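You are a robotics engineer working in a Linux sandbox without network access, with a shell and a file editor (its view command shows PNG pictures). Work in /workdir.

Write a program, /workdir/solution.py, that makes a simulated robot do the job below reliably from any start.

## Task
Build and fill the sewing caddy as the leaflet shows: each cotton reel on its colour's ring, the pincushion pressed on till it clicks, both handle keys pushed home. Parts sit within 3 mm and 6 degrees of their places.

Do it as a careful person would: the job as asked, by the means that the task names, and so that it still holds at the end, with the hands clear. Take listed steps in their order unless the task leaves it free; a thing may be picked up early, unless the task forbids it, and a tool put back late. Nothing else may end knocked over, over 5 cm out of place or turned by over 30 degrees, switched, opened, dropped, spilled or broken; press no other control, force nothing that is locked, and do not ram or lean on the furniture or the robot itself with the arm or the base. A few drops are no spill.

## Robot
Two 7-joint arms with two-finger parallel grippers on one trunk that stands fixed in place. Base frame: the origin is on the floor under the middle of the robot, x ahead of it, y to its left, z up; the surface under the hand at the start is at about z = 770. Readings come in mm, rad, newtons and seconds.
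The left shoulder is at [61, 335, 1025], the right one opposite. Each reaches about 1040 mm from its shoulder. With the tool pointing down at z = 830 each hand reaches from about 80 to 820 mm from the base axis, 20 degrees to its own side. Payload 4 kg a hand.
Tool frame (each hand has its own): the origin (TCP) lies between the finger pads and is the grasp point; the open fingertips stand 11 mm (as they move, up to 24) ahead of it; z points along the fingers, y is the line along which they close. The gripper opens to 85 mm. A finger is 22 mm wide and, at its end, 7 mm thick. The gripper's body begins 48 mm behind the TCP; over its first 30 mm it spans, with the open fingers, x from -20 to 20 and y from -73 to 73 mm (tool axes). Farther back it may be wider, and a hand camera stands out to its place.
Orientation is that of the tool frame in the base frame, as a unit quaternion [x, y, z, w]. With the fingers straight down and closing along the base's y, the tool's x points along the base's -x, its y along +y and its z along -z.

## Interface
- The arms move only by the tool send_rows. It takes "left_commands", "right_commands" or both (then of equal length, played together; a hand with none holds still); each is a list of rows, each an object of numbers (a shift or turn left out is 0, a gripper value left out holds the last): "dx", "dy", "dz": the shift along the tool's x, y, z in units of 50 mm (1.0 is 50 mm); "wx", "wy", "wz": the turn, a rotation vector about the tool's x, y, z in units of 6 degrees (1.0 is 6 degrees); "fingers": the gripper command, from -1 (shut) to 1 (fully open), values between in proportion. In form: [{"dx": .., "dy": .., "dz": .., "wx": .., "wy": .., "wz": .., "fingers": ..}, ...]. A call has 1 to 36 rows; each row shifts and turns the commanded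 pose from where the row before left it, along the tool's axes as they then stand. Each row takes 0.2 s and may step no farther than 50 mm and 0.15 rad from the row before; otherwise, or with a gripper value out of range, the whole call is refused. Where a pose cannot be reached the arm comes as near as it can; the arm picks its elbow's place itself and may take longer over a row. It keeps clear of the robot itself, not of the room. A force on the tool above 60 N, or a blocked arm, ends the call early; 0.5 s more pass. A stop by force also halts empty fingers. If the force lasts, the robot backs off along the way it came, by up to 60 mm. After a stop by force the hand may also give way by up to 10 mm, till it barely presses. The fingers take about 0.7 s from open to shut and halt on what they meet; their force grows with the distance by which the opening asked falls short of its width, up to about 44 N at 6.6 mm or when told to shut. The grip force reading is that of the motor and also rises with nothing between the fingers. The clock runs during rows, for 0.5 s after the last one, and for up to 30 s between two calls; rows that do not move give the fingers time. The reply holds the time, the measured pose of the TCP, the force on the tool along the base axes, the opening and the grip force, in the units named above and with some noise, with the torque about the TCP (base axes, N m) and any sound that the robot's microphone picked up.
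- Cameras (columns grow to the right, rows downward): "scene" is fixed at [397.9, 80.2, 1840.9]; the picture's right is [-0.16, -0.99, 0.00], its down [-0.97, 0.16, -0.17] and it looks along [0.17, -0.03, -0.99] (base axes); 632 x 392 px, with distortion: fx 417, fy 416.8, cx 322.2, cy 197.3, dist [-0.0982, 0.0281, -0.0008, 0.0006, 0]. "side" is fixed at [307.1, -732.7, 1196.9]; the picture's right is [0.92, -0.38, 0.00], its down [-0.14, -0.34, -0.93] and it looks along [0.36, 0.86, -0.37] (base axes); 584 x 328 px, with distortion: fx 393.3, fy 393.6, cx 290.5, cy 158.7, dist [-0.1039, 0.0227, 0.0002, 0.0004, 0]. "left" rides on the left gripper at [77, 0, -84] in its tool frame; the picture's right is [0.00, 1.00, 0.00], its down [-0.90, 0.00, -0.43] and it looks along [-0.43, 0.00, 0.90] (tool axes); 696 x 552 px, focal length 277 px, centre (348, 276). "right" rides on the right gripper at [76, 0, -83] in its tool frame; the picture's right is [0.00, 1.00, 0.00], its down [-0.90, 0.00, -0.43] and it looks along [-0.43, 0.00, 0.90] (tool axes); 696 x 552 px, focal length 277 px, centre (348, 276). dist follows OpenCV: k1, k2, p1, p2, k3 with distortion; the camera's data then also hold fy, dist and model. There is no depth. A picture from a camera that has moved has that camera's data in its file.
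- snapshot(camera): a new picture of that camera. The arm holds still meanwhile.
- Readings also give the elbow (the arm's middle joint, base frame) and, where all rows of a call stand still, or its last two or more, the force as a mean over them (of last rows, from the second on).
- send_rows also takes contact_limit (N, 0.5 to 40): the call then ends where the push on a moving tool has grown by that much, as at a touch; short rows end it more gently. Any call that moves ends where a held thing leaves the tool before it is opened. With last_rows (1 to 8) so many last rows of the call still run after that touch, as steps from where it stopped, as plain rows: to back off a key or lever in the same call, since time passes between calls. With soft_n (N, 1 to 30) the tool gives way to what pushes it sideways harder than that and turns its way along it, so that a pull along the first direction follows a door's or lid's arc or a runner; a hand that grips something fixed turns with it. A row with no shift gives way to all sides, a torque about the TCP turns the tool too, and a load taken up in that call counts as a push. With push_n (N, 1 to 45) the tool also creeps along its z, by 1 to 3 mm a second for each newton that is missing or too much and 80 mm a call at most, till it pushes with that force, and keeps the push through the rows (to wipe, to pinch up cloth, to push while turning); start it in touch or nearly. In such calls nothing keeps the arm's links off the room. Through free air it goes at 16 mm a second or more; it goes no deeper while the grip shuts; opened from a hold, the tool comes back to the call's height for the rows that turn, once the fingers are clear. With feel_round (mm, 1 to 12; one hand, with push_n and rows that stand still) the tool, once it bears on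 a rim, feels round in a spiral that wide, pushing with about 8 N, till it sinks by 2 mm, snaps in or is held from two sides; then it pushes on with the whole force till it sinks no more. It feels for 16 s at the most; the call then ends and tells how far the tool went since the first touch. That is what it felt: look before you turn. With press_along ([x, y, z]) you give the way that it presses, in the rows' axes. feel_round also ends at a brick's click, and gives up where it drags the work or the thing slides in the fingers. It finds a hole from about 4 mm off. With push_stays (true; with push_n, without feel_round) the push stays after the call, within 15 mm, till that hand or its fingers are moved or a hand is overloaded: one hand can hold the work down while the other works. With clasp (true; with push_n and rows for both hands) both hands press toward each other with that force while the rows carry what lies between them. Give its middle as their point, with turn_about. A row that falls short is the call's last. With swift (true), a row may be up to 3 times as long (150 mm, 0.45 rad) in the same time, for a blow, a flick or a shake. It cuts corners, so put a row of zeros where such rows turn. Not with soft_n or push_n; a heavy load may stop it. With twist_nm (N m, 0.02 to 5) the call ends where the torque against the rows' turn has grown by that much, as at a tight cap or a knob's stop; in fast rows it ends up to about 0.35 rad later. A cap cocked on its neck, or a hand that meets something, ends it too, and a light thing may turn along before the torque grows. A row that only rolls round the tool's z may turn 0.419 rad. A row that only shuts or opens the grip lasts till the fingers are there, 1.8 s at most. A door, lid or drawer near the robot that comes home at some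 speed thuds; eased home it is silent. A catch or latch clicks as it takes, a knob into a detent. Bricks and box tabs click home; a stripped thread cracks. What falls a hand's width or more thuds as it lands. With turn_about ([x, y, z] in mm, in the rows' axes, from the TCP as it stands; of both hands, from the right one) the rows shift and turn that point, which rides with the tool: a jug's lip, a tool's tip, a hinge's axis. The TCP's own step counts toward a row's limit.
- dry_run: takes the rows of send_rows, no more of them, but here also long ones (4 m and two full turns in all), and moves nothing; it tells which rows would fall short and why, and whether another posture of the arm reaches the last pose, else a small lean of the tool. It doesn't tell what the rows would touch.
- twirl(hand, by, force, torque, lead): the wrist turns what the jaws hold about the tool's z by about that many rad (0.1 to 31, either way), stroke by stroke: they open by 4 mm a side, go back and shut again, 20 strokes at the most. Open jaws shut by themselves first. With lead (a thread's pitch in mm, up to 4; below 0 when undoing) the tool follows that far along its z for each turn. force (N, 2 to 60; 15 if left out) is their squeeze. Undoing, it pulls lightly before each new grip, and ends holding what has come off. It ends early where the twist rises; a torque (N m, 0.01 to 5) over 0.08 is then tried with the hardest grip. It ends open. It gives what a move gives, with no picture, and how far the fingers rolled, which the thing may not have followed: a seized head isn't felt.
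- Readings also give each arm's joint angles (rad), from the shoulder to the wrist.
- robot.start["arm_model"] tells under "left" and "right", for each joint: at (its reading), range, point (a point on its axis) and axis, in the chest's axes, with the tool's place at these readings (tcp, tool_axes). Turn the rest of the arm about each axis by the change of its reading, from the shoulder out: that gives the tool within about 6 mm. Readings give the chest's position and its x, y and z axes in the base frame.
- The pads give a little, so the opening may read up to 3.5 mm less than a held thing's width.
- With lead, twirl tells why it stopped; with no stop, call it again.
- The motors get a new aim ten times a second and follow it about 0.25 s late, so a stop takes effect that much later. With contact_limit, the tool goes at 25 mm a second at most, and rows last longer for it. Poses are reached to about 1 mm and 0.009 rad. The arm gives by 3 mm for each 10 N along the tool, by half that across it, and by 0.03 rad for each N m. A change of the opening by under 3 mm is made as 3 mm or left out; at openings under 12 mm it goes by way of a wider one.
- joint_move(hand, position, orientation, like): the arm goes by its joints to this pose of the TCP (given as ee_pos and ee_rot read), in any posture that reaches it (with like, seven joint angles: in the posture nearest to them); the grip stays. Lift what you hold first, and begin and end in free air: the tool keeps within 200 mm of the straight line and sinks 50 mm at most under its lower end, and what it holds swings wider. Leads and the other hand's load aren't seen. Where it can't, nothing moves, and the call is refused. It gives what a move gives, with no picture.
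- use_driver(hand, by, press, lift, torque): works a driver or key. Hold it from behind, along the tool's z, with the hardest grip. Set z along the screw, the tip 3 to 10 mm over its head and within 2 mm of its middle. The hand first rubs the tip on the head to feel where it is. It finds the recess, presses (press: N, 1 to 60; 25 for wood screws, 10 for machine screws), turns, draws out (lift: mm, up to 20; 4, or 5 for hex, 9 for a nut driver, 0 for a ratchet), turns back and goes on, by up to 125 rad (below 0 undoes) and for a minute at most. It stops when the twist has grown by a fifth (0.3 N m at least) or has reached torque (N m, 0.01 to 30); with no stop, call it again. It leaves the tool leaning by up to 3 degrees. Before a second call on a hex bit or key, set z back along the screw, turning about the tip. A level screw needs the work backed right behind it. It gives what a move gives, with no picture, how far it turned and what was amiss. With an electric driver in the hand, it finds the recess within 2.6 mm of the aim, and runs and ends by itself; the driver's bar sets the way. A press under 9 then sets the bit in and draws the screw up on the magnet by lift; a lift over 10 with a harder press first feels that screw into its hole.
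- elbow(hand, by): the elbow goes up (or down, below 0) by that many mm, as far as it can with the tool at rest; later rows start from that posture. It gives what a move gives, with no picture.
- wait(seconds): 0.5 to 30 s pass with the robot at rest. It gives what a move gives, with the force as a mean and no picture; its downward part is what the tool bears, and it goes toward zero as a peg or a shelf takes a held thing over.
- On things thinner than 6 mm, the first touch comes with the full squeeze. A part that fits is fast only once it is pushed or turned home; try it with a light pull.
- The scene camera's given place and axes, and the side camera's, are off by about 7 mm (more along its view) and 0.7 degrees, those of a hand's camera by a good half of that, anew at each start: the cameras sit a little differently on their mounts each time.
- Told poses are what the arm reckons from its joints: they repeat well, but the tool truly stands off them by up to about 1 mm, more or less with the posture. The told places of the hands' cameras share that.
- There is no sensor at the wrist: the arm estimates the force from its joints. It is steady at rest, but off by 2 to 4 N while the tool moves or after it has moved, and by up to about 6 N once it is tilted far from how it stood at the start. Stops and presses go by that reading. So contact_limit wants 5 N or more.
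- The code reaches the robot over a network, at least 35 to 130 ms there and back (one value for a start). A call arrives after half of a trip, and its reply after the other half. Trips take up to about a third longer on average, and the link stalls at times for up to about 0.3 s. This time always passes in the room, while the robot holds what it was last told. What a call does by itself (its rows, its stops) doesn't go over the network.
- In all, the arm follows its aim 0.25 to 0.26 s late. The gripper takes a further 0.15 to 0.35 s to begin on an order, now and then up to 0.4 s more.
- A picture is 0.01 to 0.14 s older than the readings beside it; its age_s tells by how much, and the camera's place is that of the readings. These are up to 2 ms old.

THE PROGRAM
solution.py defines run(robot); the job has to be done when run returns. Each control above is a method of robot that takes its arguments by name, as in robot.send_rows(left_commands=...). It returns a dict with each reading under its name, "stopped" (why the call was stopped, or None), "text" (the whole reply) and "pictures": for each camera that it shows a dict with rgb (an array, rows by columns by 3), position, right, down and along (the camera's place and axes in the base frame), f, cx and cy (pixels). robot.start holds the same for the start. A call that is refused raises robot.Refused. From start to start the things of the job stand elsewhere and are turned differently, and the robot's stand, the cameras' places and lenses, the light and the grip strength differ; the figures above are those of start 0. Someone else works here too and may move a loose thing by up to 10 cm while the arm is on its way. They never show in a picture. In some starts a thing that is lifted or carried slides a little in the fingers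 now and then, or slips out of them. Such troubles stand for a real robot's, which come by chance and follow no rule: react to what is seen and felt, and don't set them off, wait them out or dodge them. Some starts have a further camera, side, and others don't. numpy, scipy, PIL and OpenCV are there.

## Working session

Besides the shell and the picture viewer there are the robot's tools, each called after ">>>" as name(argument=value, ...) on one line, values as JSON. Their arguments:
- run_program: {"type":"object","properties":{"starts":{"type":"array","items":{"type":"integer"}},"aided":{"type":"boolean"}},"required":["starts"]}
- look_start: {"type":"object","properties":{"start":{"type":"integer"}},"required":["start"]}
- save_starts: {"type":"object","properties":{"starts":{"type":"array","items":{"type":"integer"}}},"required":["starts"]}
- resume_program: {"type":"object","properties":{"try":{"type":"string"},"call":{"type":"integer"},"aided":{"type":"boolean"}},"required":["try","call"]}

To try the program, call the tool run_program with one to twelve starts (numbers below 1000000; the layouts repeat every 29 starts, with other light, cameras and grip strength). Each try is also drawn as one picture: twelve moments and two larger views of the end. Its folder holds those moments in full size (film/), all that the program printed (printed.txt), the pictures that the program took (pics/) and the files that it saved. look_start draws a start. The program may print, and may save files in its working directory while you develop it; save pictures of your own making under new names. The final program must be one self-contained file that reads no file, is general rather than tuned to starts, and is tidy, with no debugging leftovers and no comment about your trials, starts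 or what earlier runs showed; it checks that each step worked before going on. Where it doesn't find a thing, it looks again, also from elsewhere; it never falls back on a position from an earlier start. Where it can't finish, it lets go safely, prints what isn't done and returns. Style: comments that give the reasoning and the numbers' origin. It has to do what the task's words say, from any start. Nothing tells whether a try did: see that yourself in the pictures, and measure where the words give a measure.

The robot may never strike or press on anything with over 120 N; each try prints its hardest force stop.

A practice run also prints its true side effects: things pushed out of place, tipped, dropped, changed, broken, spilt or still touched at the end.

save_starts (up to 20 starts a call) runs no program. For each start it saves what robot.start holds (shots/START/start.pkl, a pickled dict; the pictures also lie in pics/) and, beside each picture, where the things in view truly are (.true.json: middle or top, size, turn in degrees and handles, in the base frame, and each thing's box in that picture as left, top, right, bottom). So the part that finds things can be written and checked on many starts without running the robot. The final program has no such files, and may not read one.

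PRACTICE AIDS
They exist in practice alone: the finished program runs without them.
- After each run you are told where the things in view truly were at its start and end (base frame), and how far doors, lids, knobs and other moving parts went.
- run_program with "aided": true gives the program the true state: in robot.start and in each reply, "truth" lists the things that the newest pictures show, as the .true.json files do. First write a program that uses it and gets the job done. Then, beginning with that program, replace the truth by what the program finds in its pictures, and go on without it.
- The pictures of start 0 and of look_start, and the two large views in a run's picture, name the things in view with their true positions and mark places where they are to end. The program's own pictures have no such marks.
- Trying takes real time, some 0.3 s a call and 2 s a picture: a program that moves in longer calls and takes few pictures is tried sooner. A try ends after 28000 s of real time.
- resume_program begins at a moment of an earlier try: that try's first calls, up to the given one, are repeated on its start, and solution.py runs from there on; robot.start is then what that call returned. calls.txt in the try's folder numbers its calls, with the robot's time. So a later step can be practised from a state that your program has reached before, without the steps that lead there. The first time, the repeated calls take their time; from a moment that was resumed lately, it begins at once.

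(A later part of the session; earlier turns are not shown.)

```bash
cd /workdir && cat src/h_job.py
```

```text
# ---------------------------------------------------------------- putting it together

class Job(Bench):

    def approach(self, part, plan):
        """Brings the open hand over the part, looking twice; returns False if things have moved."""
        arm, opening = plan.arm, plan.grasp.width + plan.grasp.play
        grip = part.pose @ plan.grasp.pose
        looks = [arm.facing(part.middle(), heading_of(grip), tilt_of(grip) + more, away)
                 for more in (0, 15) for away in (200, 240, 280, 330)]
        look = next((pose for pose in looks if self.free(arm, pose)), None)
        if look is not None:
            self.travel(arm, look, opening)
            if not self.review([View(arm)], part):
                return False
        self.travel(arm, self.clear_of(part, part.pose @ plan.grasp.pose, opening), opening)
        return self.review([View(arm)], part)

    def clear_of(self, part, pose, opening):
        """The hand's pose, raised till the fingertips are 12 mm over the part."""
        tips = carry(pose, [(x, 0, fingertip(opening)) for x in (-11, 11)])
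        return shifted(pose, (part.skin()[:, 2].max() - tips[:, 2].min() + 12) * UP)

    def fetch(self, part):
        """Picks the part up with a grasp that also serves at its seat, or at a spot on the way.

        If it has fallen among other parts, one of those may have to be set aside first.
        """
        plan = self.plan(part, part.pose, part.rest, self.seating(part)) or self.plan_relay(part)
        if plan is None:
            other = self.blocker(part)
            log("blocker", other and other.name)  #dev
            if other is None:
                part.lose()
            elif other.rest.steady:
                plan = self.plan(other, other.pose, other.rest, self.clearing(other, other.rest))
            if plan is None:
                raise Stuck(f"no hand can take the {part.name} as it lies")
            part = other
        part.put(plan.pick, part.parent)
        log("plan", part.name, plan.arm.side, "tilt", round(tilt_of(part.pose @ plan.grasp.pose)), "w", plan.grasp.width, "cost", round(plan.cost, 1), "head", round(heading_of(part.pose @ plan.grasp.pose)), "" if plan.target.seated else "RELAY")  #dev
        if self.approach(part, plan):
            part.origin, part.target, part.attempts = (part.pose, part.rest), plan.target, 0
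            self.take(plan.arm, part, plan.grasp)

    def take(self, arm, part, grasp):
        """Lowers the open hand over the part, grips it and lifts it clear."""
        grip = part.pose @ grasp.pose
        thin = grasp.low < 2 and part.rest is not part.kind.rests[0]
        if arm.move(shifted(grip, 4 * UP), contact_limit=10) or arm.settle(shifted(grip, 2 * thin * UP), 0.8):
            if distance(arm.pose, grip) > 4:
                arm.balked.append(grip)
                raise Trouble(f"the fingers met something on their way to the {part.name}")
            arm.move(shifted(arm.pose, 0.5 * UP))
        elif thin:
            # The fingertips feel for the top under a thin part, and back off by what closing adds.
            ahead = fingertip(grasp.width) - fingertip(arm.width)
            arm.move(shifted(grip, -(ahead + 7) * UP), step=1, contact_limit=6)
            arm.move(shifted(arm.pose, (ahead + 0.5) * UP))
        arm.grip(0)
        width = arm.width
        log("GRIP", part.name, width, (arm.pose - grip)[:3, 3])  #dev
        if not -4 < width - grasp.width < 2.5:
            arm.grip(grasp.width + grasp.play)
            arm.move(self.clear_of(part, arm.pose, arm.width), step=8)
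            part.phantoms.append(part.middle())
            part.lose()
            raise Trouble(f"the fingers closed to {width:.1f} mm on the {part.name}")
        # The pads centre the part and square it to themselves; only their own plane is left open.
        offset = (inverse(arm.pose) @ grip)[:3, 3] * [1, 0, 1]
        part.local, part.parent = shifted(inverse(grasp.pose), offset), arm
        arm.load, arm.hold = part, width
        part.clicked = arm.clicked = arm.other.clicked = False
        picked(arm)  #dev
        obstacles = self.obstacles()
        lift = next((z for z in range(25, 75, 5) if obstacles.gap(part.skin() + z * UP) > 12), 75)
        arm.move(shifted(arm.pose, lift * UP), step=6)

    def deliver(self, part):
        """Offers the held part to its seat; if this grasp won't do for that, sets it down."""
        arm = part.parent
        grasp = Grasp(inverse(part.local), arm.hold)
        planned = [part.target] if not part.target.seated else [self.seating(part)] if part.attempts < 4 else []
        others = (self.clearing(part, rest) for rest in sorted(part.kind.rests, key=lambda rest: not rest.steady))
        for target in itertools.chain(planned, others):
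            # The planned margin has to absorb how the part really lies in the fingers.
            target.margin = -0.3
            landing = self.landing(arm, part, grasp, target)
            if landing:
                break
        else:
            raise Stuck(f"there is no place to put the {part.name}")
        seat = inverse(self.base.pose) @ landing.goal
        self.travel(arm, landing.hover @ grasp.pose)
        self.line_up(arm, part)
        goal = self.base.pose @ seat if target.seated else landing.goal
        before, now = landing.goal @ grasp.pose, goal @ inverse(part.local)
        if distance(before, now) > 8 or angle_between(before, now) > 4:
            return
        part.attempts += 1
        if not target.seated:
            self.set_down(arm, part, goal, target.rest, landing.short)
        elif part.shape is KEY:
            self.slide(arm, part, goal, landing.short)
        else:
            self.lower(arm, part, goal, landing.short)

    def let_go(self, arm, part, pose, parent, rest):
        arm.load = None
        part.put(pose, parent)
        part.rest = rest
        arm.grip(arm.width + 7)
        arm.move(self.clear_of(part, arm.pose, arm.width), step=8)

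    def set_down(self, arm, part, goal, rest, short):
        down = goal @ inverse(part.local)
        arm.move(shifted(down, (short + 8) * UP), contact_limit=8)
        arm.move(shifted(down, (short or -4) * UP), step=1.5, contact_limit=5)
        self.let_go(arm, part, shifted(goal, (part.pose - goal)[:3, 3] * [1, 1, 0]), None, rest)

    def lower(self, arm, part, goal, short):
        """Lowers the held part into its hole or onto its post, and pushes it home."""
        travel = part.kind.travel

        def over(height):
            return part.short_of(goal, height) @ inverse(part.local)

        def height():
            return (part.pose - goal)[2, 3]

        def give_up(what):
            arm.move(shifted(arm.pose, max(travel + HOVER - height(), HOVER) * UP), step=6)
            raise Trouble(f"the {part.name} {what}")

        # Slowly through the mouth, so that a miss ends gently.
        mouth = over(travel - 3)
        (arm.move(over(travel + 7), contact_limit=8) or arm.settle(over(travel + 3))
         or arm.follow(between(arm.pose, mouth, 1.2, 3) + between(mouth, over(short - 1), 4, 3), contact_limit=6))
        log("DOWN", part.name, part.attempts, (part.pose - goal)[:3, 3], "short", short)  #dev
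        if height() > travel + 2.5:
            give_up("met something over its seat")
        if height() > short + 3:
            # A firmer push takes it off a chamfer.  After a miss, the hand also feels round.
            arm.press(-UP, 12, rows=3)
            if height() > travel - 3 and part.attempts > 1:
                arm.press(-UP, 10, feel_round=3)
            log("CAUGHT", (part.pose - goal)[:3, 3])  #dev
            if height() > travel - 3:
                give_up("missed its seat")
            arm.move(shifted(arm.pose, (short - 1 - height()) * UP), step=4, contact_limit=12)
        # The cushion's catch takes 15 to 25 N; the other parts only have to reach the bottom.
        for force in () if short else (20, 27) if part.shape is CUSHION else (9,):
            if not arm.clicked:
                arm.press(-UP, force)
                log("PRESSED", part.name, force, height(), arm.force)  #dev
        if height() < -6 and part.shape is not CUSHION and part.attempts < 3:
            give_up("has slid in the fingers")
        self.let_go(arm, part, self.base.pose @ part.seat, self.base, part.kind.rests[0])

    def slide(self, arm, key, goal, short):
        """Sets the held key on the bar and slides it into the tenon as far as the fingers can go."""
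        travel = key.kind.travel

        def before(back, height):
            return goal @ frame(-back, 0, height) @ inverse(key.local)

        # The hole's floor is flush with the bar, so a touch on the bar gives the height.
        (arm.move(before(travel + 3, 7), contact_limit=8) or arm.settle(before(travel + 3, 3))
         or arm.move(before(travel + 3, -3), step=0.8, contact_limit=6))
        level = (key.pose - goal)[2, 3] + 0.2
        arm.settle(before(travel + 1, level))
        arm.move(before(short, level), step=1.5, contact_limit=7)
        back = -(inverse(goal) @ key.pose)[0, 3]
        log("SLID", key.attempts, "level", level, (inverse(goal) @ key.pose)[:3, 3], "short", short, arm.force)  #dev
        # The first 4 mm of the shank taper; past them it is in the hole.
        if back > travel - 5:
            arm.move(before(travel + 5, level))
            arm.move(before(travel + 5, HOVER))
            raise Trouble("the key missed its hole")
        self.let_go(arm, key, key.short_of(goal, back), self.base, key.kind.rests[0])

    def handle(self, part, offered, turns):
        """The easiest of the grasps on a seated part for either hand, as (arm, tool pose)."""
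        best, seat = None, self.base.pose @ part.seat
        for grasp, arm in itertools.product(offered, self.arms):
            tools = seat @ np.array(turns) @ grasp.pose
            found = self.stance(arm, tools, frame(z=30) @ tools, grasp.width, self.obstacles(part), 0.5)
            cost = found and found[0] + awkwardness(tools[0]) + distance(arm.pose, tools[0]) / 200
            if found and (best is None or cost < best[0]):
                best = cost, arm, tools[found[1]]
        if best is None:
            raise Trouble(f"no hand can get at the {part.name} to push it home")
        return best[1:]

    def push(self, part, proud):
        """Presses on the top of a part that isn't quite down, or hasn't clicked."""
        # A post stands out of a reel or the ribbon spool: the fingertips go on either side of it.
        opening = 14 if part.shape in (REEL, RIBBON) else 0
        top = part.shape.skin[:, 2].max()
        arm, pose = self.handle(part, grasps([0, 90], opening, top + max(proud, 0), 0, tilts=range(-15, 31, 5)), part.rest.alike)
        self.travel(arm, shifted(pose, 15 * UP), opening)
        arm.move(shifted(pose, -(proud + 3) * UP), step=2, contact_limit=7)
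        for force in (22, 30, 38) if part.shape is CUSHION else (14,):
            if not arm.clicked:
                arm.press(-UP, force, rows=6)
                log("PUSHED", part.name, force, (arm.pose - pose)[2, 3] + proud, arm.force)  #dev
        arm.move(shifted(pose, 20 * UP))

    def pinch(self, key, proud):
        """Squeezes the key's head and the tenon together; a push from one side would shift the caddy."""
        # Head and tenon together are 28 mm thick; the shank, 6 mm high, passes under the fingertips.
        span = 28 + proud + 9
        arm, pose = self.handle(key, grasps([90, -90], span, 7.8, 4, (6 - proud / 2, 0), tilts=range(-40, 81, 5)), [frame()])
        out = key.pose[:3, 0]
        self.travel(arm, shifted(pose, 26 * UP), span)
        if arm.move(shifted(pose, 4 * UP), contact_limit=8) or arm.settle(pose, 0.8):
            if distance(arm.pose, pose) > 3:
                arm.balked.append(pose)
                raise Trouble("the fingers met something on their way to the key's head")
        # As the fingers close, the hand moves out so that the outer one stays just off the tenon.
        for width in np.linspace(span, 32, math.ceil((span - 32) / 5) + 1)[1:]:
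            shift = (span - width) / 2 - 2.5
            arm.follow([shifted(pose, shift * out) @ frame(z=fingertip(span) - fingertip(width))] * 3, width)
        arm.grip(0)
        width = arm.width
        log("PINCH", width, arm.force)  #dev
        arm.grip(max(width, 28) + 8)
        arm.move(shifted(arm.pose, 28 * UP))
        key.local = key.seat
        if not 25 < width < 29.5:
            raise Trouble(f"key and tenon together measure {width:.1f} mm")

    def confirm(self, part):
        """Checks that a part is home, and sees to it if it isn't quite."""
        def home():
            part.clicked |= any(arm.clicked for arm in self.arms)
            return proud < 2 and (part.shape is not CUSHION or part.clicked)

        proud = self.proudness(part)
        if not home() or part.shape is KEY:
            (self.pinch if part.shape is KEY else self.push)(part, max(proud, 0))
            # Pressed home, it may seem a millimetre farther off before it counts as stuck.
            proud = self.proudness(part) - 1
        if not home():
            if part.shape is not KEY:
                part.put(part.pose, None)
            raise Trouble(f"the {part.name} won't go home")
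        part.local, part.done = part.seat, True

    def recoil(self):
        """After trouble, lifts any hand that is down among the things."""
        for arm in self.arms:
            if self.obstacles().gap(carry(arm.pose, self.hand_skin(arm.width))) < 10:
                arm.move(shifted(arm.pose, 30 * UP), contact_limit=15)

    def complete(self, part):
        """Works on a part, each turn doing what the state of things asks for, till it is home or stuck."""
        troubles, troubled = 0, False
        for arm in self.arms:
            arm.balked.clear()
        for thing in self.things:
            thing.doubted = False
        for _ in range(60):
            held = self.arms[0].load or self.arms[1].load
            lost = next((other for other in self.parts if not other.known), None)
            try:
                if troubled:
                    troubled = False
                    self.recoil()
                if held:
                    self.deliver(held)
                elif lost:
                    self.seek(lost)
                elif part.parent is self.base:
                    self.confirm(part)
                else:
                    self.fetch(part)
            except (Trouble, self.robot.Refused) as trouble:
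                print("Trouble:", trouble)
                log_trouble(self, trouble)  #dev
                troubles, troubled = troubles + 1, True
                if troubles >= 10 or isinstance(trouble, Stuck):
                    break
            if part.done:
                return
        self.unload()
        self.recoil()

    def inspect(self):
        """Looks the whole caddy over; a part that the pictures don't show in its seat isn't done."""
        views = list(filter(None, [self.glance(arm, carry(self.base.pose, 40 * UP), 0, 20, 330) for arm in self.arms]))
        self.measure(self.base, views)
        for part in self.parts:
            found = choose(views, [part], [part.pose], self.things, *FITTED)
            part.local, part.done = part.seat, found.score > 0.25 or found.count < 25
            log("FINAL", part.name, found) if found.score < 0.4 and found.count > 10 else 0  #dev

    def build(self):
        self.survey()
        for step in self.steps:
            # The far seats first, so that no finished part is in the way to them.
            # One that is stuck gets further turns when the others have made room.
            for part in sorted(step, key=lambda part: -(self.base.pose @ part.seat)[0, 3]) * 3:
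                if not part.done:
                    log("=====", part.name)  #dev
                    self.complete(part)
            if not all(part.done for part in step) and give_way(self, step): continue  #dev
            if not all(part.done for part in step):
                raise Trouble(f"the step with the {step[0].name} can't be finished")
        if not all(part.done for part in self.parts): return  #dev
        self.inspect()
        for part in self.parts:
            if not part.done:
                self.complete(part)

    def unload(self):
        """Lets go of anything still held, on whatever is under it."""
        for arm in self.arms:
            try:
                if arm.load:
                    arm.move(shifted(arm.pose, -300 * UP), contact_limit=6)
                    self.let_go(arm, arm.load, arm.load.pose, None, arm.load.rest)
            except Trouble as trouble:
                print("Trouble:", trouble)

    def finish(self):
        self.unload()
        for arm in sorted(self.arms, key=lambda arm: arm.pose[0, 3]) * 2:
            try:
                self.withdraw(arm)
            except Trouble as trouble:
                print("Trouble:", trouble)


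def run(robot):
    job = Job(robot)
    try:
        job.build()
    except (Trouble, robot.Refused) as trouble:
        print("Stopped:", trouble)
    job.finish()
    missing = [part.name for part in job.parts if not part.done]
    print("Not done: " + ", ".join(missing) if missing else "The caddy is built and filled.")
    log_end(job)  #dev
```

```bash
cd /workdir && cat src/d_arm.py src/f_room.py
```

```text
# ---------------------------------------------------------------- the arms

OUT_OF_REACH = "it is out of reach"


def between(a, b, length, angle, other_way=False):
    """Poses from a (left out) to b, at most length and angle apart.

    The change of heading is made about the vertical, so that an upright load stays upright.
    """
    yaw = wrap(heading_of(b) - heading_of(a))
    if other_way:
        yaw -= math.copysign(360, yaw)
    rest = turn_between(a, frame(yaw=-yaw) @ b)
    count = math.ceil(max(distance(a, b) / length, (abs(yaw) + np.degrees(np.linalg.norm(rest))) / angle, 1))
    shares = np.arange(1, count + 1)[:, None] / count
    poses = np.tile(np.eye(4), (count, 1, 1))
    poses[:, :3, :3] = (Rotation.from_rotvec(shares * math.radians(yaw) * UP).as_matrix() @ a[:3, :3]
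                        @ Rotation.from_rotvec(shares * rest).as_matrix())
    poses[:, :3, 3] = a[:3, 3] + shares * (b[:3, 3] - a[:3, 3])
    return list(poses)


class Arm:
    """One arm.  Each move starts from the measured pose, so it also takes out the last one's error."""

    def __init__(self, robot, side):
        self.robot, self.side = robot, side
        self.other = self.load = None
        self.hold = 0.0    # the opening at which the fingers took the load
        self.clicked = False
        self.balked = []    # poses that it has failed to reach
        self.outward = 1 if side == "left" else -1
        self.read(robot.start)
        model = robot.start["arm_model"][side]
        joints = np.array(model["point"] + [model["tcp"]]) @ np.array(robot.start["chest axes"])
        joints += robot.start["chest position"]
        self.shoulder = np.append(joints[0, :2], joints[1, 2])
        self.upper, self.fore, self.wrist = np.linalg.norm(np.diff(joints[[1, 3, 5, 7]], axis=0), axis=1)
        camera, picture = np.eye(4), robot.start["pictures"][side]
        camera[:3, :3] = Rotation.from_matrix(np.column_stack(
            [picture[axis] for axis in ("right", "down", "along")])).as_matrix()
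        camera[:3, 3] = picture["position"]
        self.mount = inverse(self.pose) @ camera
        # The given centre counts from the picture's corner, array indices from a pixel's middle.
        self.lens = (picture["f"], np.array([picture["cx"], picture["cy"]]) - 0.5,
                     np.array(picture["rgb"].shape[1::-1]))

    def read(self, reply):
        self.pose = np.eye(4)
        self.pose[:3, :3] = Rotation.from_quat(reply[self.side + "_ee_rot"]).as_matrix()
        self.pose[:3, 3] = reply[self.side + "_ee_pos"]
        self.force = np.array(reply[self.side + "_wrist_force"])
        self.elbow = np.array(reply[self.side + "_elbow"])
        self.joints = np.array(reply[self.side + "_joint angles"])
        self.width = min(max(reply[self.side + "_gripper_width"], 0.0), 85.4)

    def send(self, rows, **options):
        """Plays the rows; returns why they were cut short, or None."""
        for first in range(0, len(rows), 36):
            self.noted = rows[first:first + 36], options  #dev
            reply = self.robot.send_rows(**{self.side + "_commands": rows[first:first + 36]}, **options)
            self.heed(reply)
            if "left the tool" in (reply["stopped"] or "") and self.load:
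                self.send([{}] * 3)
            if reply["stopped"] or "out of reach" in reply["text"]:
                return reply["stopped"] or OUT_OF_REACH
        return None

    def heed(self, reply):
        """Takes in a reply: both arms' readings, a click, a lost load."""
        self.read(reply)
        self.other.read(reply)
        self.clicked |= "heard: snap" in reply["text"]
        log_send(self, reply)  #dev
        for arm in (self, self.other):
            # Told to shut, the fingers close as soon as nothing is between them.
            if arm.load and arm.width < arm.hold - 3.5:
                part, arm.load = arm.load, None
                part.lose()
                arm.grip(arm.hold + 7)
                raise Trouble(f"the {part.name} slipped out of the {arm.side} hand")

    def raise_elbow(self):
        """Left to itself the elbow wanders, till a joint is at its end; all plans take it to be up."""
        top = self.posture(self.pose)[2][0]
        if math.dist(top, self.elbow) > 70:
            self.noted = [], {"elbow": round(math.dist(top, self.elbow))}  #dev
            self.heed(self.robot.elbow(hand=self.side, by=max(top[2] - self.elbow[2], 0) + 5))

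    def twisted(self):
        """Whether shoulder or wrist is rolled over: the same reach, but with a joint near its end."""
        first, second, third, _, fifth, sixth, _ = self.joints
        return max(abs(first), abs(third)) > 1.9 or second < -0.3 or abs(fifth) > 2.4 or sixth < 0

    def untwist(self):
        """Rolls the joints back while the hand stays about where it is, high over the table."""
        bearing = self.bearing(self.pose[:3, 3])
        first, last = -self.outward * np.radians([bearing, wrap(heading_of(self.pose) - bearing)])
        self.noted = [], {"untwist": 1}  #dev
        with contextlib.suppress(self.robot.Refused):
            self.heed(self.robot.joint_move(
                hand=self.side, position=self.pose[:3, 3].tolist(),
                orientation=Rotation.from_matrix(self.pose[:3, :3]).as_quat().tolist(),
                like=[first, 0.4, 0, 1.4, 0, 1.3, last]))

    def follow(self, poses, opening=None, **options):
        rows = []
        self.goal = poses[-1]  #dev
        for a, b in zip([self.pose] + poses, poses):
            # A row counts in units of 50 mm and of 6 degrees.
            step = np.concatenate([(inverse(a) @ b)[:3, 3] / 50, np.degrees(turn_between(a, b)) / 6])
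            rows.append(dict(zip(("dx", "dy", "dz", "wx", "wy", "wz"), step.tolist())))
        if opening is not None:
            rows[0]["fingers"] = min(opening / 42.5 - 1, 1.0)
        return self.send(rows, **options)

    def move(self, goal, step=10.0, **options):
        return self.follow(between(self.pose, goal, step, 3.0), **options)

    def settle(self, goal, within=0.5):
        """Joint friction leaves up to a millimetre of a move undone: ask again for the rest."""
        for _ in range(3):
            stopped = self.move(goal, contact_limit=8)
            if stopped or (np.linalg.norm((self.pose - goal)[:2, 3]) < within
                           and angle_between(self.pose, goal) < 0.5):
                break
        return stopped

    def grip(self, opening):
        row = {"fingers": min(opening / 42.5 - 1, 1.0)}
        if self.send([row]):
            self.send([row] * 5)

    def press(self, way, force, rows=4, **options):
        along = (self.pose[:3, :3].T @ way).tolist()
        return self.send([{}] * rows, push_n=force, press_along=along, **options)

    def solids(self):
        wrist = carry(self.pose, [0, 0, -self.wrist])
        return (hand_solids(self.width).at(self.pose) + strut(wrist, self.elbow, 45, 45, True)
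                + strut(self.elbow, self.shoulder, 50, 50, True))

    def facing(self, point, heading, tilt, away):
        """The pose from which the camera has the point so far away, in the clear part of its picture."""
        pose = tool(heading, tilt)
        sight = pose[:3, :3] @ self.mount[:3, :3] @ unit(np.array([0, -0.35, 1]))
        return shifted(pose, point - away * sight - pose[:3, :3] @ self.mount[:3, 3])

    def bearing(self, point):
        return math.degrees(math.atan2(point[1] - self.shoulder[1], point[0] - self.shoulder[0]))

    def posture(self, poses):
        """For each tool pose: the room left to the joints (below 0: out of reach), wrist and elbow.

        The elbow is taken to be up.  Room is in mm of reach, with 100 mm to a joint's radian.
        """
        poses = np.reshape(poses, (-1, 4, 4))
        fingers = poses[:, :3, 2]
        wrist = poses[:, :3, 3] - self.wrist * fingers
        span = np.linalg.norm(wrist - self.shoulder, axis=1, keepdims=True)
        out = (wrist - self.shoulder) / span
        hinge = unit(np.cross(UP, out))
        along = (self.upper ** 2 - self.fore ** 2 + span ** 2) / (2 * span)
        lift = np.sqrt(np.maximum(self.upper ** 2 - along ** 2, 0))
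        elbow = self.shoulder + along * out + lift * np.cross(out, hinge)
        forearm = unit(wrist - elbow)
        bend = unit(np.cross(forearm, fingers))
        roll, flex, spin = (np.arccos(np.clip(np.sum(a * b, 1), -1, 1))
                            for a, b in ((hinge, bend), (forearm, fingers), (-bend, poses[:, :3, 1])))
        ahead = np.sum((elbow - self.shoulder) * np.cross(hinge, UP), 1)
        # The wrist keeps before the trunk, and farther still before the other shoulder.
        x, y, _ = (wrist - self.shoulder).T
        before = x - 130 - 0.3 * np.maximum(-self.outward * y - 400, 0)
        # It bends to 2.04 rad and rolls and spins to 3.05.  A straight wrist or a plumb upper arm
        # lines two joints up, and these may then flip over.
        room = np.min([self.upper + self.fore - 12 - span[:, 0], span[:, 0] - 280, ahead - 15, before,
                       100 * (1.95 - flex), 200 * (flex - 0.33), 100 * (2.2 - roll), 100 * (2.5 - spin)], 0)
        return room, wrist, elbow

    def room(self, poses):
        """As in posture, but none within 15 mm and 15 degrees of a pose that the arm has balked at."""
        poses = np.reshape(poses, (-1, 4, 4))
        room = self.posture(poses)[0]
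        for pose in self.balked:
            near = np.linalg.norm((poses - pose)[:, :3, 3], axis=1) < 15
            near &= np.sum(poses[:, :3, :3] * pose[:3, :3], (1, 2)) > 1 + 2 * math.cos(math.radians(15))
            room[near] = np.minimum(room[near], -1)
        return room


# ---------------------------------------------------------------- moving among the things

TABLE = 770.0    # the table's height as the task gives it
HOVER = 14.0     # how far over its hole or post a part is lined up


@dataclass
class Target:
    """The poses, all equally good, to which a part may be brought."""
    rest: Rest
    goals: list
    hovers: list     # for each goal, where the last straight stretch begins
    shorts: tuple
    seated: bool
    margin: float = 1.2    # to be kept between the fingers and other things
    landings: dict = field(default_factory=dict)


@dataclass
class Landing:
    cost: float
    goal: np.ndarray
    hover: np.ndarray
    short: float


@dataclass
class Plan:
    cost: float
    arm: Arm
    grasp: Grasp
    pick: np.ndarray    # the part's pose as the grasp takes it
    target: Target


def awkwardness(tool_pose):
    """Some tilt lets the hand's camera look straight down; much of it shortens the pads' contact."""
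    tilt = tilt_of(tool_pose)
    return ((tilt - 12) / 20) ** 2 if -56 < tilt < 81 and abs(tool_pose[2, 1]) < 0.6 else math.inf


def detours(arm, start, goal):
    """Ways from start to goal, as their corners: straight, then over the top, then roundabout."""
    yield [start, goal]
    top = max(start[2, 3], goal[2, 3])

    def corner(pose, height, draw, aside=0.0):
        inward = unit((arm.shoulder - pose[:3, 3]) * [1, 1, 0])
        return shifted(pose, (top + height - pose[2, 3]) * UP + draw * inward + aside * np.cross(UP, inward))

    # Far out the arm can't rise much, so the way may also be drawn in toward the shoulder.
    for height in (0, 25, 50, 80, 110, 150, 200):
        for draws in ((0, 0), (60, 0), (0, 60), (60, 60), (160, 160)):
            yield [start, corner(start, height, draws[0]), corner(goal, height, draws[1]), goal]
    chance = np.random.default_rng(0)
    for _ in range(120):
        yield [start, *[corner(pose, *chance.uniform((-20, -10, -120), (160, 200, 120))) for pose in (start, goal)], goal]


class Room:
    """What stands where, and the ways between."""

    def __init__(self, robot):
        self.robot = robot
        self.arms = Arm(robot, "left"), Arm(robot, "right")
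        self.arms[0].other, self.arms[1].other = self.arms[::-1]
        self.base = Thing("base", BASE, frame(z=TABLE + 36))
        self.racks = Thing("reel rack", REEL_RACK, frame(z=TABLE + 24)), Thing("wood rack", WOOD_RACK, frame(z=TABLE + 26))
        self.steps = kit(*self.racks)
        self.parts = sum(self.steps, [])
        self.fixed = Solids()
        self.skins = {}

    @property
    def things(self):
        return [thing for thing in (self.base, *self.racks, *self.parts) if thing.known]

    def obstacles(self, *without):
        return self.fixed + solids_of(t for t in self.things if t not in without and t.parent not in self.arms)

    def hand_skin(self, opening):
        opening = min(round(opening), 85)
        if opening not in self.skins:
            self.skins[opening] = hand_solids(opening).skin(5.0)
        return self.skins[opening]

    @staticmethod
    def apart(arm, pose, skin, other):
        """How far this arm, at that pose, stays from the other arm's solids."""
        _, wrist, elbow = arm.posture(pose)
        links = np.vstack([np.linspace(wrist[0], elbow[0], 8), np.linspace(elbow[0], arm.shoulder, 8)])
        # The robot itself keeps its links' axes about 150 mm apart.
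        return min(other.gap(carry(pose, skin[::3]), 60), other.gap(links, 140) - 80)

    def route(self, arm, start, goal, skin, obstacles, other, strain=4):
        """A way that keeps 12 mm from the things and 25 from the other arm, as its legs, or None.

        Less will do near an end that has less room itself.  The joints' room may lack by strain.
        """
        ends = [obstacles.gap(carry(pose, skin)) for pose in (start, goal)]
        room = min(0, arm.room([start, goal]).min()) - strain
        near = min(25, *[self.apart(arm, pose, skin, other) - 5 for pose in (start, goal)])

        def clear(pose):
            need = min(12, *[min(gap, 3) + 0.3 * np.linalg.norm((pose - end)[:2, 3])
                             for gap, end in zip(ends, (start, goal))])
            return obstacles.gap(carry(pose, skin), 13) > need - 0.7

        for corners, other_way in itertools.product(detours(arm, start, goal), (False, True)):
            legs = list(zip(corners, corners[1:], [other_way] if len(corners) == 2 else [False, other_way, False]))
            poses = sum((between(a, b, 12, 5, turn) for a, b, turn in legs), [])
            if other_way and abs(wrap(heading_of(goal) - heading_of(start))) < 60 or arm.room(poses).min() < room:
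                continue
            if all(map(clear, poses[::4] + poses)) \
                    and all(self.apart(arm, pose, skin, other) > near for pose in poses[::3]):
                return legs
        return None

    def travel(self, arm, goal, opening=None, may_clear=True, tries=2):
        """Takes the hand to the goal; the other arm steps back if it is in the way."""
        skin = self.hand_skin(max(arm.width, opening or 0))
        if opening is not None:
            skin = np.vstack([skin, self.hand_skin(min(arm.width, opening))[::2]])
        if arm.load:
            skin = np.vstack([skin, carry(arm.load.local, arm.load.shape.skin)])

        def way(other):
            # At worst a strained arm falls short, which does no harm.
            ways = (self.route(arm, arm.pose, goal, skin, self.obstacles(), other, strain) for strain in (4, 70))
            return next(filter(None, ways), None)

        legs = way(Solids())
        if legs and not all(self.apart(arm, pose, skin, arm.other.solids()) > 25
                            for a, b, turn in legs for pose in between(a, b, 30, 12, turn)):
            if may_clear:
                self.withdraw(arm.other)
            legs = way(arm.other.solids())
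        if legs is None:
            arm.balked.append(goal)
            raise Trouble(f"there is no clear way for the {arm.side} hand")
        poses = []
        for a, b, other_way in legs:
            if distance(a, b) > 1 or angle_between(a, b) > 0.2:
                # A row that stands still keeps the arm from cutting the corner.
                poses += between(a, b, 30 if arm.load else 45, 8, other_way) + [b]
        stopped = arm.follow(poses or [goal], opening)
        if stopped and stopped != OUT_OF_REACH:
            raise Trouble(f"the {arm.side} hand was stopped on its way: {stopped}")
        arm.raise_elbow()
        if distance(arm.pose, goal) > 6 or angle_between(arm.pose, goal) > 3:
            if tries == 1:
                arm.balked.append(goal)
                raise Trouble(f"the {arm.side} hand fell short of where it was to go")
            if may_clear:
                self.withdraw(arm.other)
            if arm.twisted():
                self.withdraw(arm, 1)
            self.travel(arm, goal, opening, may_clear, tries - 1)

    def withdraw(self, arm, tries=2):
        """Draws the arm back to its own side, above everything on the table."""
        goal = tool(12 * arm.outward, 0, arm.shoulder * [1, 1, 0] + (400, 100 * arm.outward, TABLE + 270))
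        if distance(arm.pose, goal) > 20:
            self.travel(arm, goal, may_clear=False, tries=tries)
        if arm.twisted():
            arm.untwist()

    def free(self, arm, pose, margin=15):
        """Whether the empty hand can be at this pose."""
        return arm.room(pose)[0] > 5 and self.obstacles().gap(carry(pose, self.hand_skin(85))) > margin

    def stance(self, arm, tools, raised, opening, obstacles, margin=1.2):
        """The best of the tool poses for this arm, as (cost, index), or None.

        The arm has to reach the raised pose that goes with it too, and to get away upward.
        """
        tools = np.array(tools)
        room = np.minimum(arm.room(tools), arm.room(raised))
        # The arm is most at ease well within its reach, its hand heading away from its shoulder.
        askew = np.array([wrap(heading_of(pose) - arm.bearing(pose[:3, 3])) for pose in tools])
        costs = np.maximum(45 - np.minimum(room, arm.room(frame(z=60) @ raised)), 0) / 9 + (askew / 70) ** 2
        best, skin = None, self.hand_skin(opening)
        for k in np.argsort(costs):
            if best and costs[k] >= best[0]:
                break
            if room[k] < 0:
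                continue
            gap = obstacles.gap(carry(tools[k], skin), 4)
            if gap > margin:
                gap = min(gap, *[obstacles.gap(carry(shifted(tools[k], z * UP), skin), 4) for z in (15, 35)])
            if gap > margin and not (best and best[0] < costs[k] + 4 - gap):
                best = costs[k] + 4 - gap, k
        return best

    def seating(self, part):
        """The part's seat as a target."""
        rest, travel = part.kind.rests[0], part.kind.travel
        goals = [self.base.pose @ part.seat @ turn for turn in rest.alike]
        back, up = (travel + 5, HOVER) if part.shape is KEY else (travel, HOVER)
        return Target(rest, goals, [shifted(part.short_of(goal, back), up * UP) for goal in goals], part.kind.shorts, True)

    def clearing(self, part, rest):
        """The roomiest spots of bare table between the robot and the kit, as a target."""
        others = solids_of(thing for thing in self.things if thing is not part)
        # The table begins some 300 mm before the robot; both arms reach best in the middle.
        spots = [np.array([x, y, TABLE]) for x in range(380, 620, 20) for y in range(-380, 381, 20)]
        spots.sort(key=lambda spot: 0.12 * math.hypot(spot[0] - 450, spot[1]) - others.gap(spot[None], 90))
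        chosen = []
        for spot in spots:
            if len(chosen) < 3 and all(np.linalg.norm(spot - other) > 140 for other in chosen):
                chosen.append(spot)
        turns = range(0, 360, 30 if rest.period > ROUND else ROUND)
        goals = [frame(*spot, yaw=yaw) @ rest.pose for spot in chosen for yaw in turns]
        goals = [goal for goal in goals if others.gap(carry(goal, part.shape.skin)) > 12]
        return Target(rest, goals, [shifted(goal, 25 * UP) for goal in goals], (0, 3), False)

    def landing(self, arm, part, grasp, target):
        """How this arm best brings the part to the target in this grasp, or None."""
        if (arm, grasp) not in target.landings:
            target.landings[arm, grasp] = None
            for short in target.shorts if target.goals and awkwardness(target.goals[0] @ grasp.pose) < math.inf else ():
                ends = [part.short_of(goal, short) if target.seated else shifted(goal, short * UP) for goal in target.goals]
                best = self.stance(arm, np.array(ends) @ grasp.pose, np.array(target.hovers) @ grasp.pose,
                                   grasp.width + 6, self.obstacles(part), target.margin)
                if best:
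                    cost, k = best
                    target.landings[arm, grasp] = Landing(cost + (short - target.shorts[0]) / 2, target.goals[k], target.hovers[k], short)
                    break
        return target.landings[arm, grasp]

    def footing(self, arm, grasp, picks, obstacles):
        """The best of a part's equal poses for this arm to take it in this grasp, as in stance."""
        # The fingertips may come right down to what the part lies on: they feel their way there.
        tools = frame(z=3) @ picks @ grasp.pose
        return self.stance(arm, tools, frame(z=35) @ tools, grasp.width + grasp.play, obstacles)

    def blocker(self, part):
        """The neighbour that has to go before any hand can take the part, or None."""
        picks = np.array([part.pose @ turn for turn in part.rest.alike])
        near = [other for other in self.parts if other.known and other is not part and other.parent is not self.base]
        near.sort(key=lambda other: other.solids().gap(part.skin(), 200))
        for count in range(min(5, len(near) + 1)):
            obstacles = self.obstacles(part, *near[:count])
            if any(self.footing(arm, grasp, picks, obstacles) for grasp in part.rest.grasps for arm in self.arms):
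                return near[count - 1] if count else None
        return None

    def plan(self, part, pose, rest, target, routed=True):
        """The easiest way for one hand to take the part from this pose to the target, or None."""
        def least(grasp):
            return grasp.cost + awkwardness(pose @ grasp.pose) + awkwardness(target.goals[0] @ grasp.pose)

        obstacles, best = self.obstacles(part), None
        picks = np.array([pose @ turn for turn in rest.alike])
        for grasp, arm in itertools.product(sorted(rest.grasps, key=least) if target.goals else (), self.arms):
            if least(grasp) >= (best.cost if best else math.inf):
                break
            put = (grasp.final or not target.seated) and self.landing(arm, part, grasp, target)
            pick = put and self.footing(arm, grasp, picks, obstacles)
            if not pick or (best and best.cost <= least(grasp) + pick[0] + put.cost):
                continue
            skin = np.vstack([self.hand_skin(grasp.width), carry(inverse(grasp.pose), part.shape.skin)])
            start = frame(z=38) @ picks[pick[1]] @ grasp.pose
            if not routed or self.route(arm, start, put.hover @ grasp.pose, skin, obstacles, Solids()):
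                best = Plan(least(grasp) + pick[0] + put.cost, arm, grasp, picks[pick[1]], target)
                if not routed:
                    break
        return best

    def plan_relay(self, part):
        """A way to a clear spot where the part lies better for the rest of its way, or None."""
        seat, rests = self.seating(part), part.kind.rests
        targets = [self.clearing(part, rest) for rest in rests[:rests.index(part.rest) + 1] if rest.steady]
        for target in targets:
            onward = [k for k, goal in enumerate(target.goals) if self.plan(part, goal, target.rest, seat, routed=False)]
            good = Target(target.rest, [target.goals[k] for k in onward], [target.hovers[k] for k in onward], target.shorts, False)
            plan = self.plan(part, part.pose, part.rest, good)
            if plan:
                return plan
        return next(filter(None, (self.plan(part, part.pose, part.rest, target) for target in targets)), None)
```

```bash
cd /workdir && W=260 ./L 16 50 | sed -n '708,945p' | cut -c1-260 | awk 'NR<45 || NR>85' | head -210
```

```text
(no output)
```

```bash
cd /workdir && cat L R; ls runs | tail -3; ls runs/*016* 2>/dev/null | head; 
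```

```text
#!/bin/bash
# L run start [pattern] : the log without per-call lines
f=$(printf "runs/%03d_start%s/log.txt" $1 $2); grep -n -v '^   \.\|^   view' $f | grep -E "${3:-.}" | cut -c1-${W:-220}
#!/bin/bash
# R run start from to : raw log lines
f=$(printf "runs/%03d_start%s/log.txt" $1 $2); sed -n "$3,$4p" $f | sed -e "s/{'contact_limit': \([0-9]*\)}/c\1/; s/the commanded pose is now the measured one//; s/  */ /g" | cut -c1-${W:-230}
016_start53
016_start54
016_start55
runs/016_start43:
calls.txt
film
film.png
log.txt
pics
printed.txt
s014.pkl
s015.pkl
s016.pkl
```

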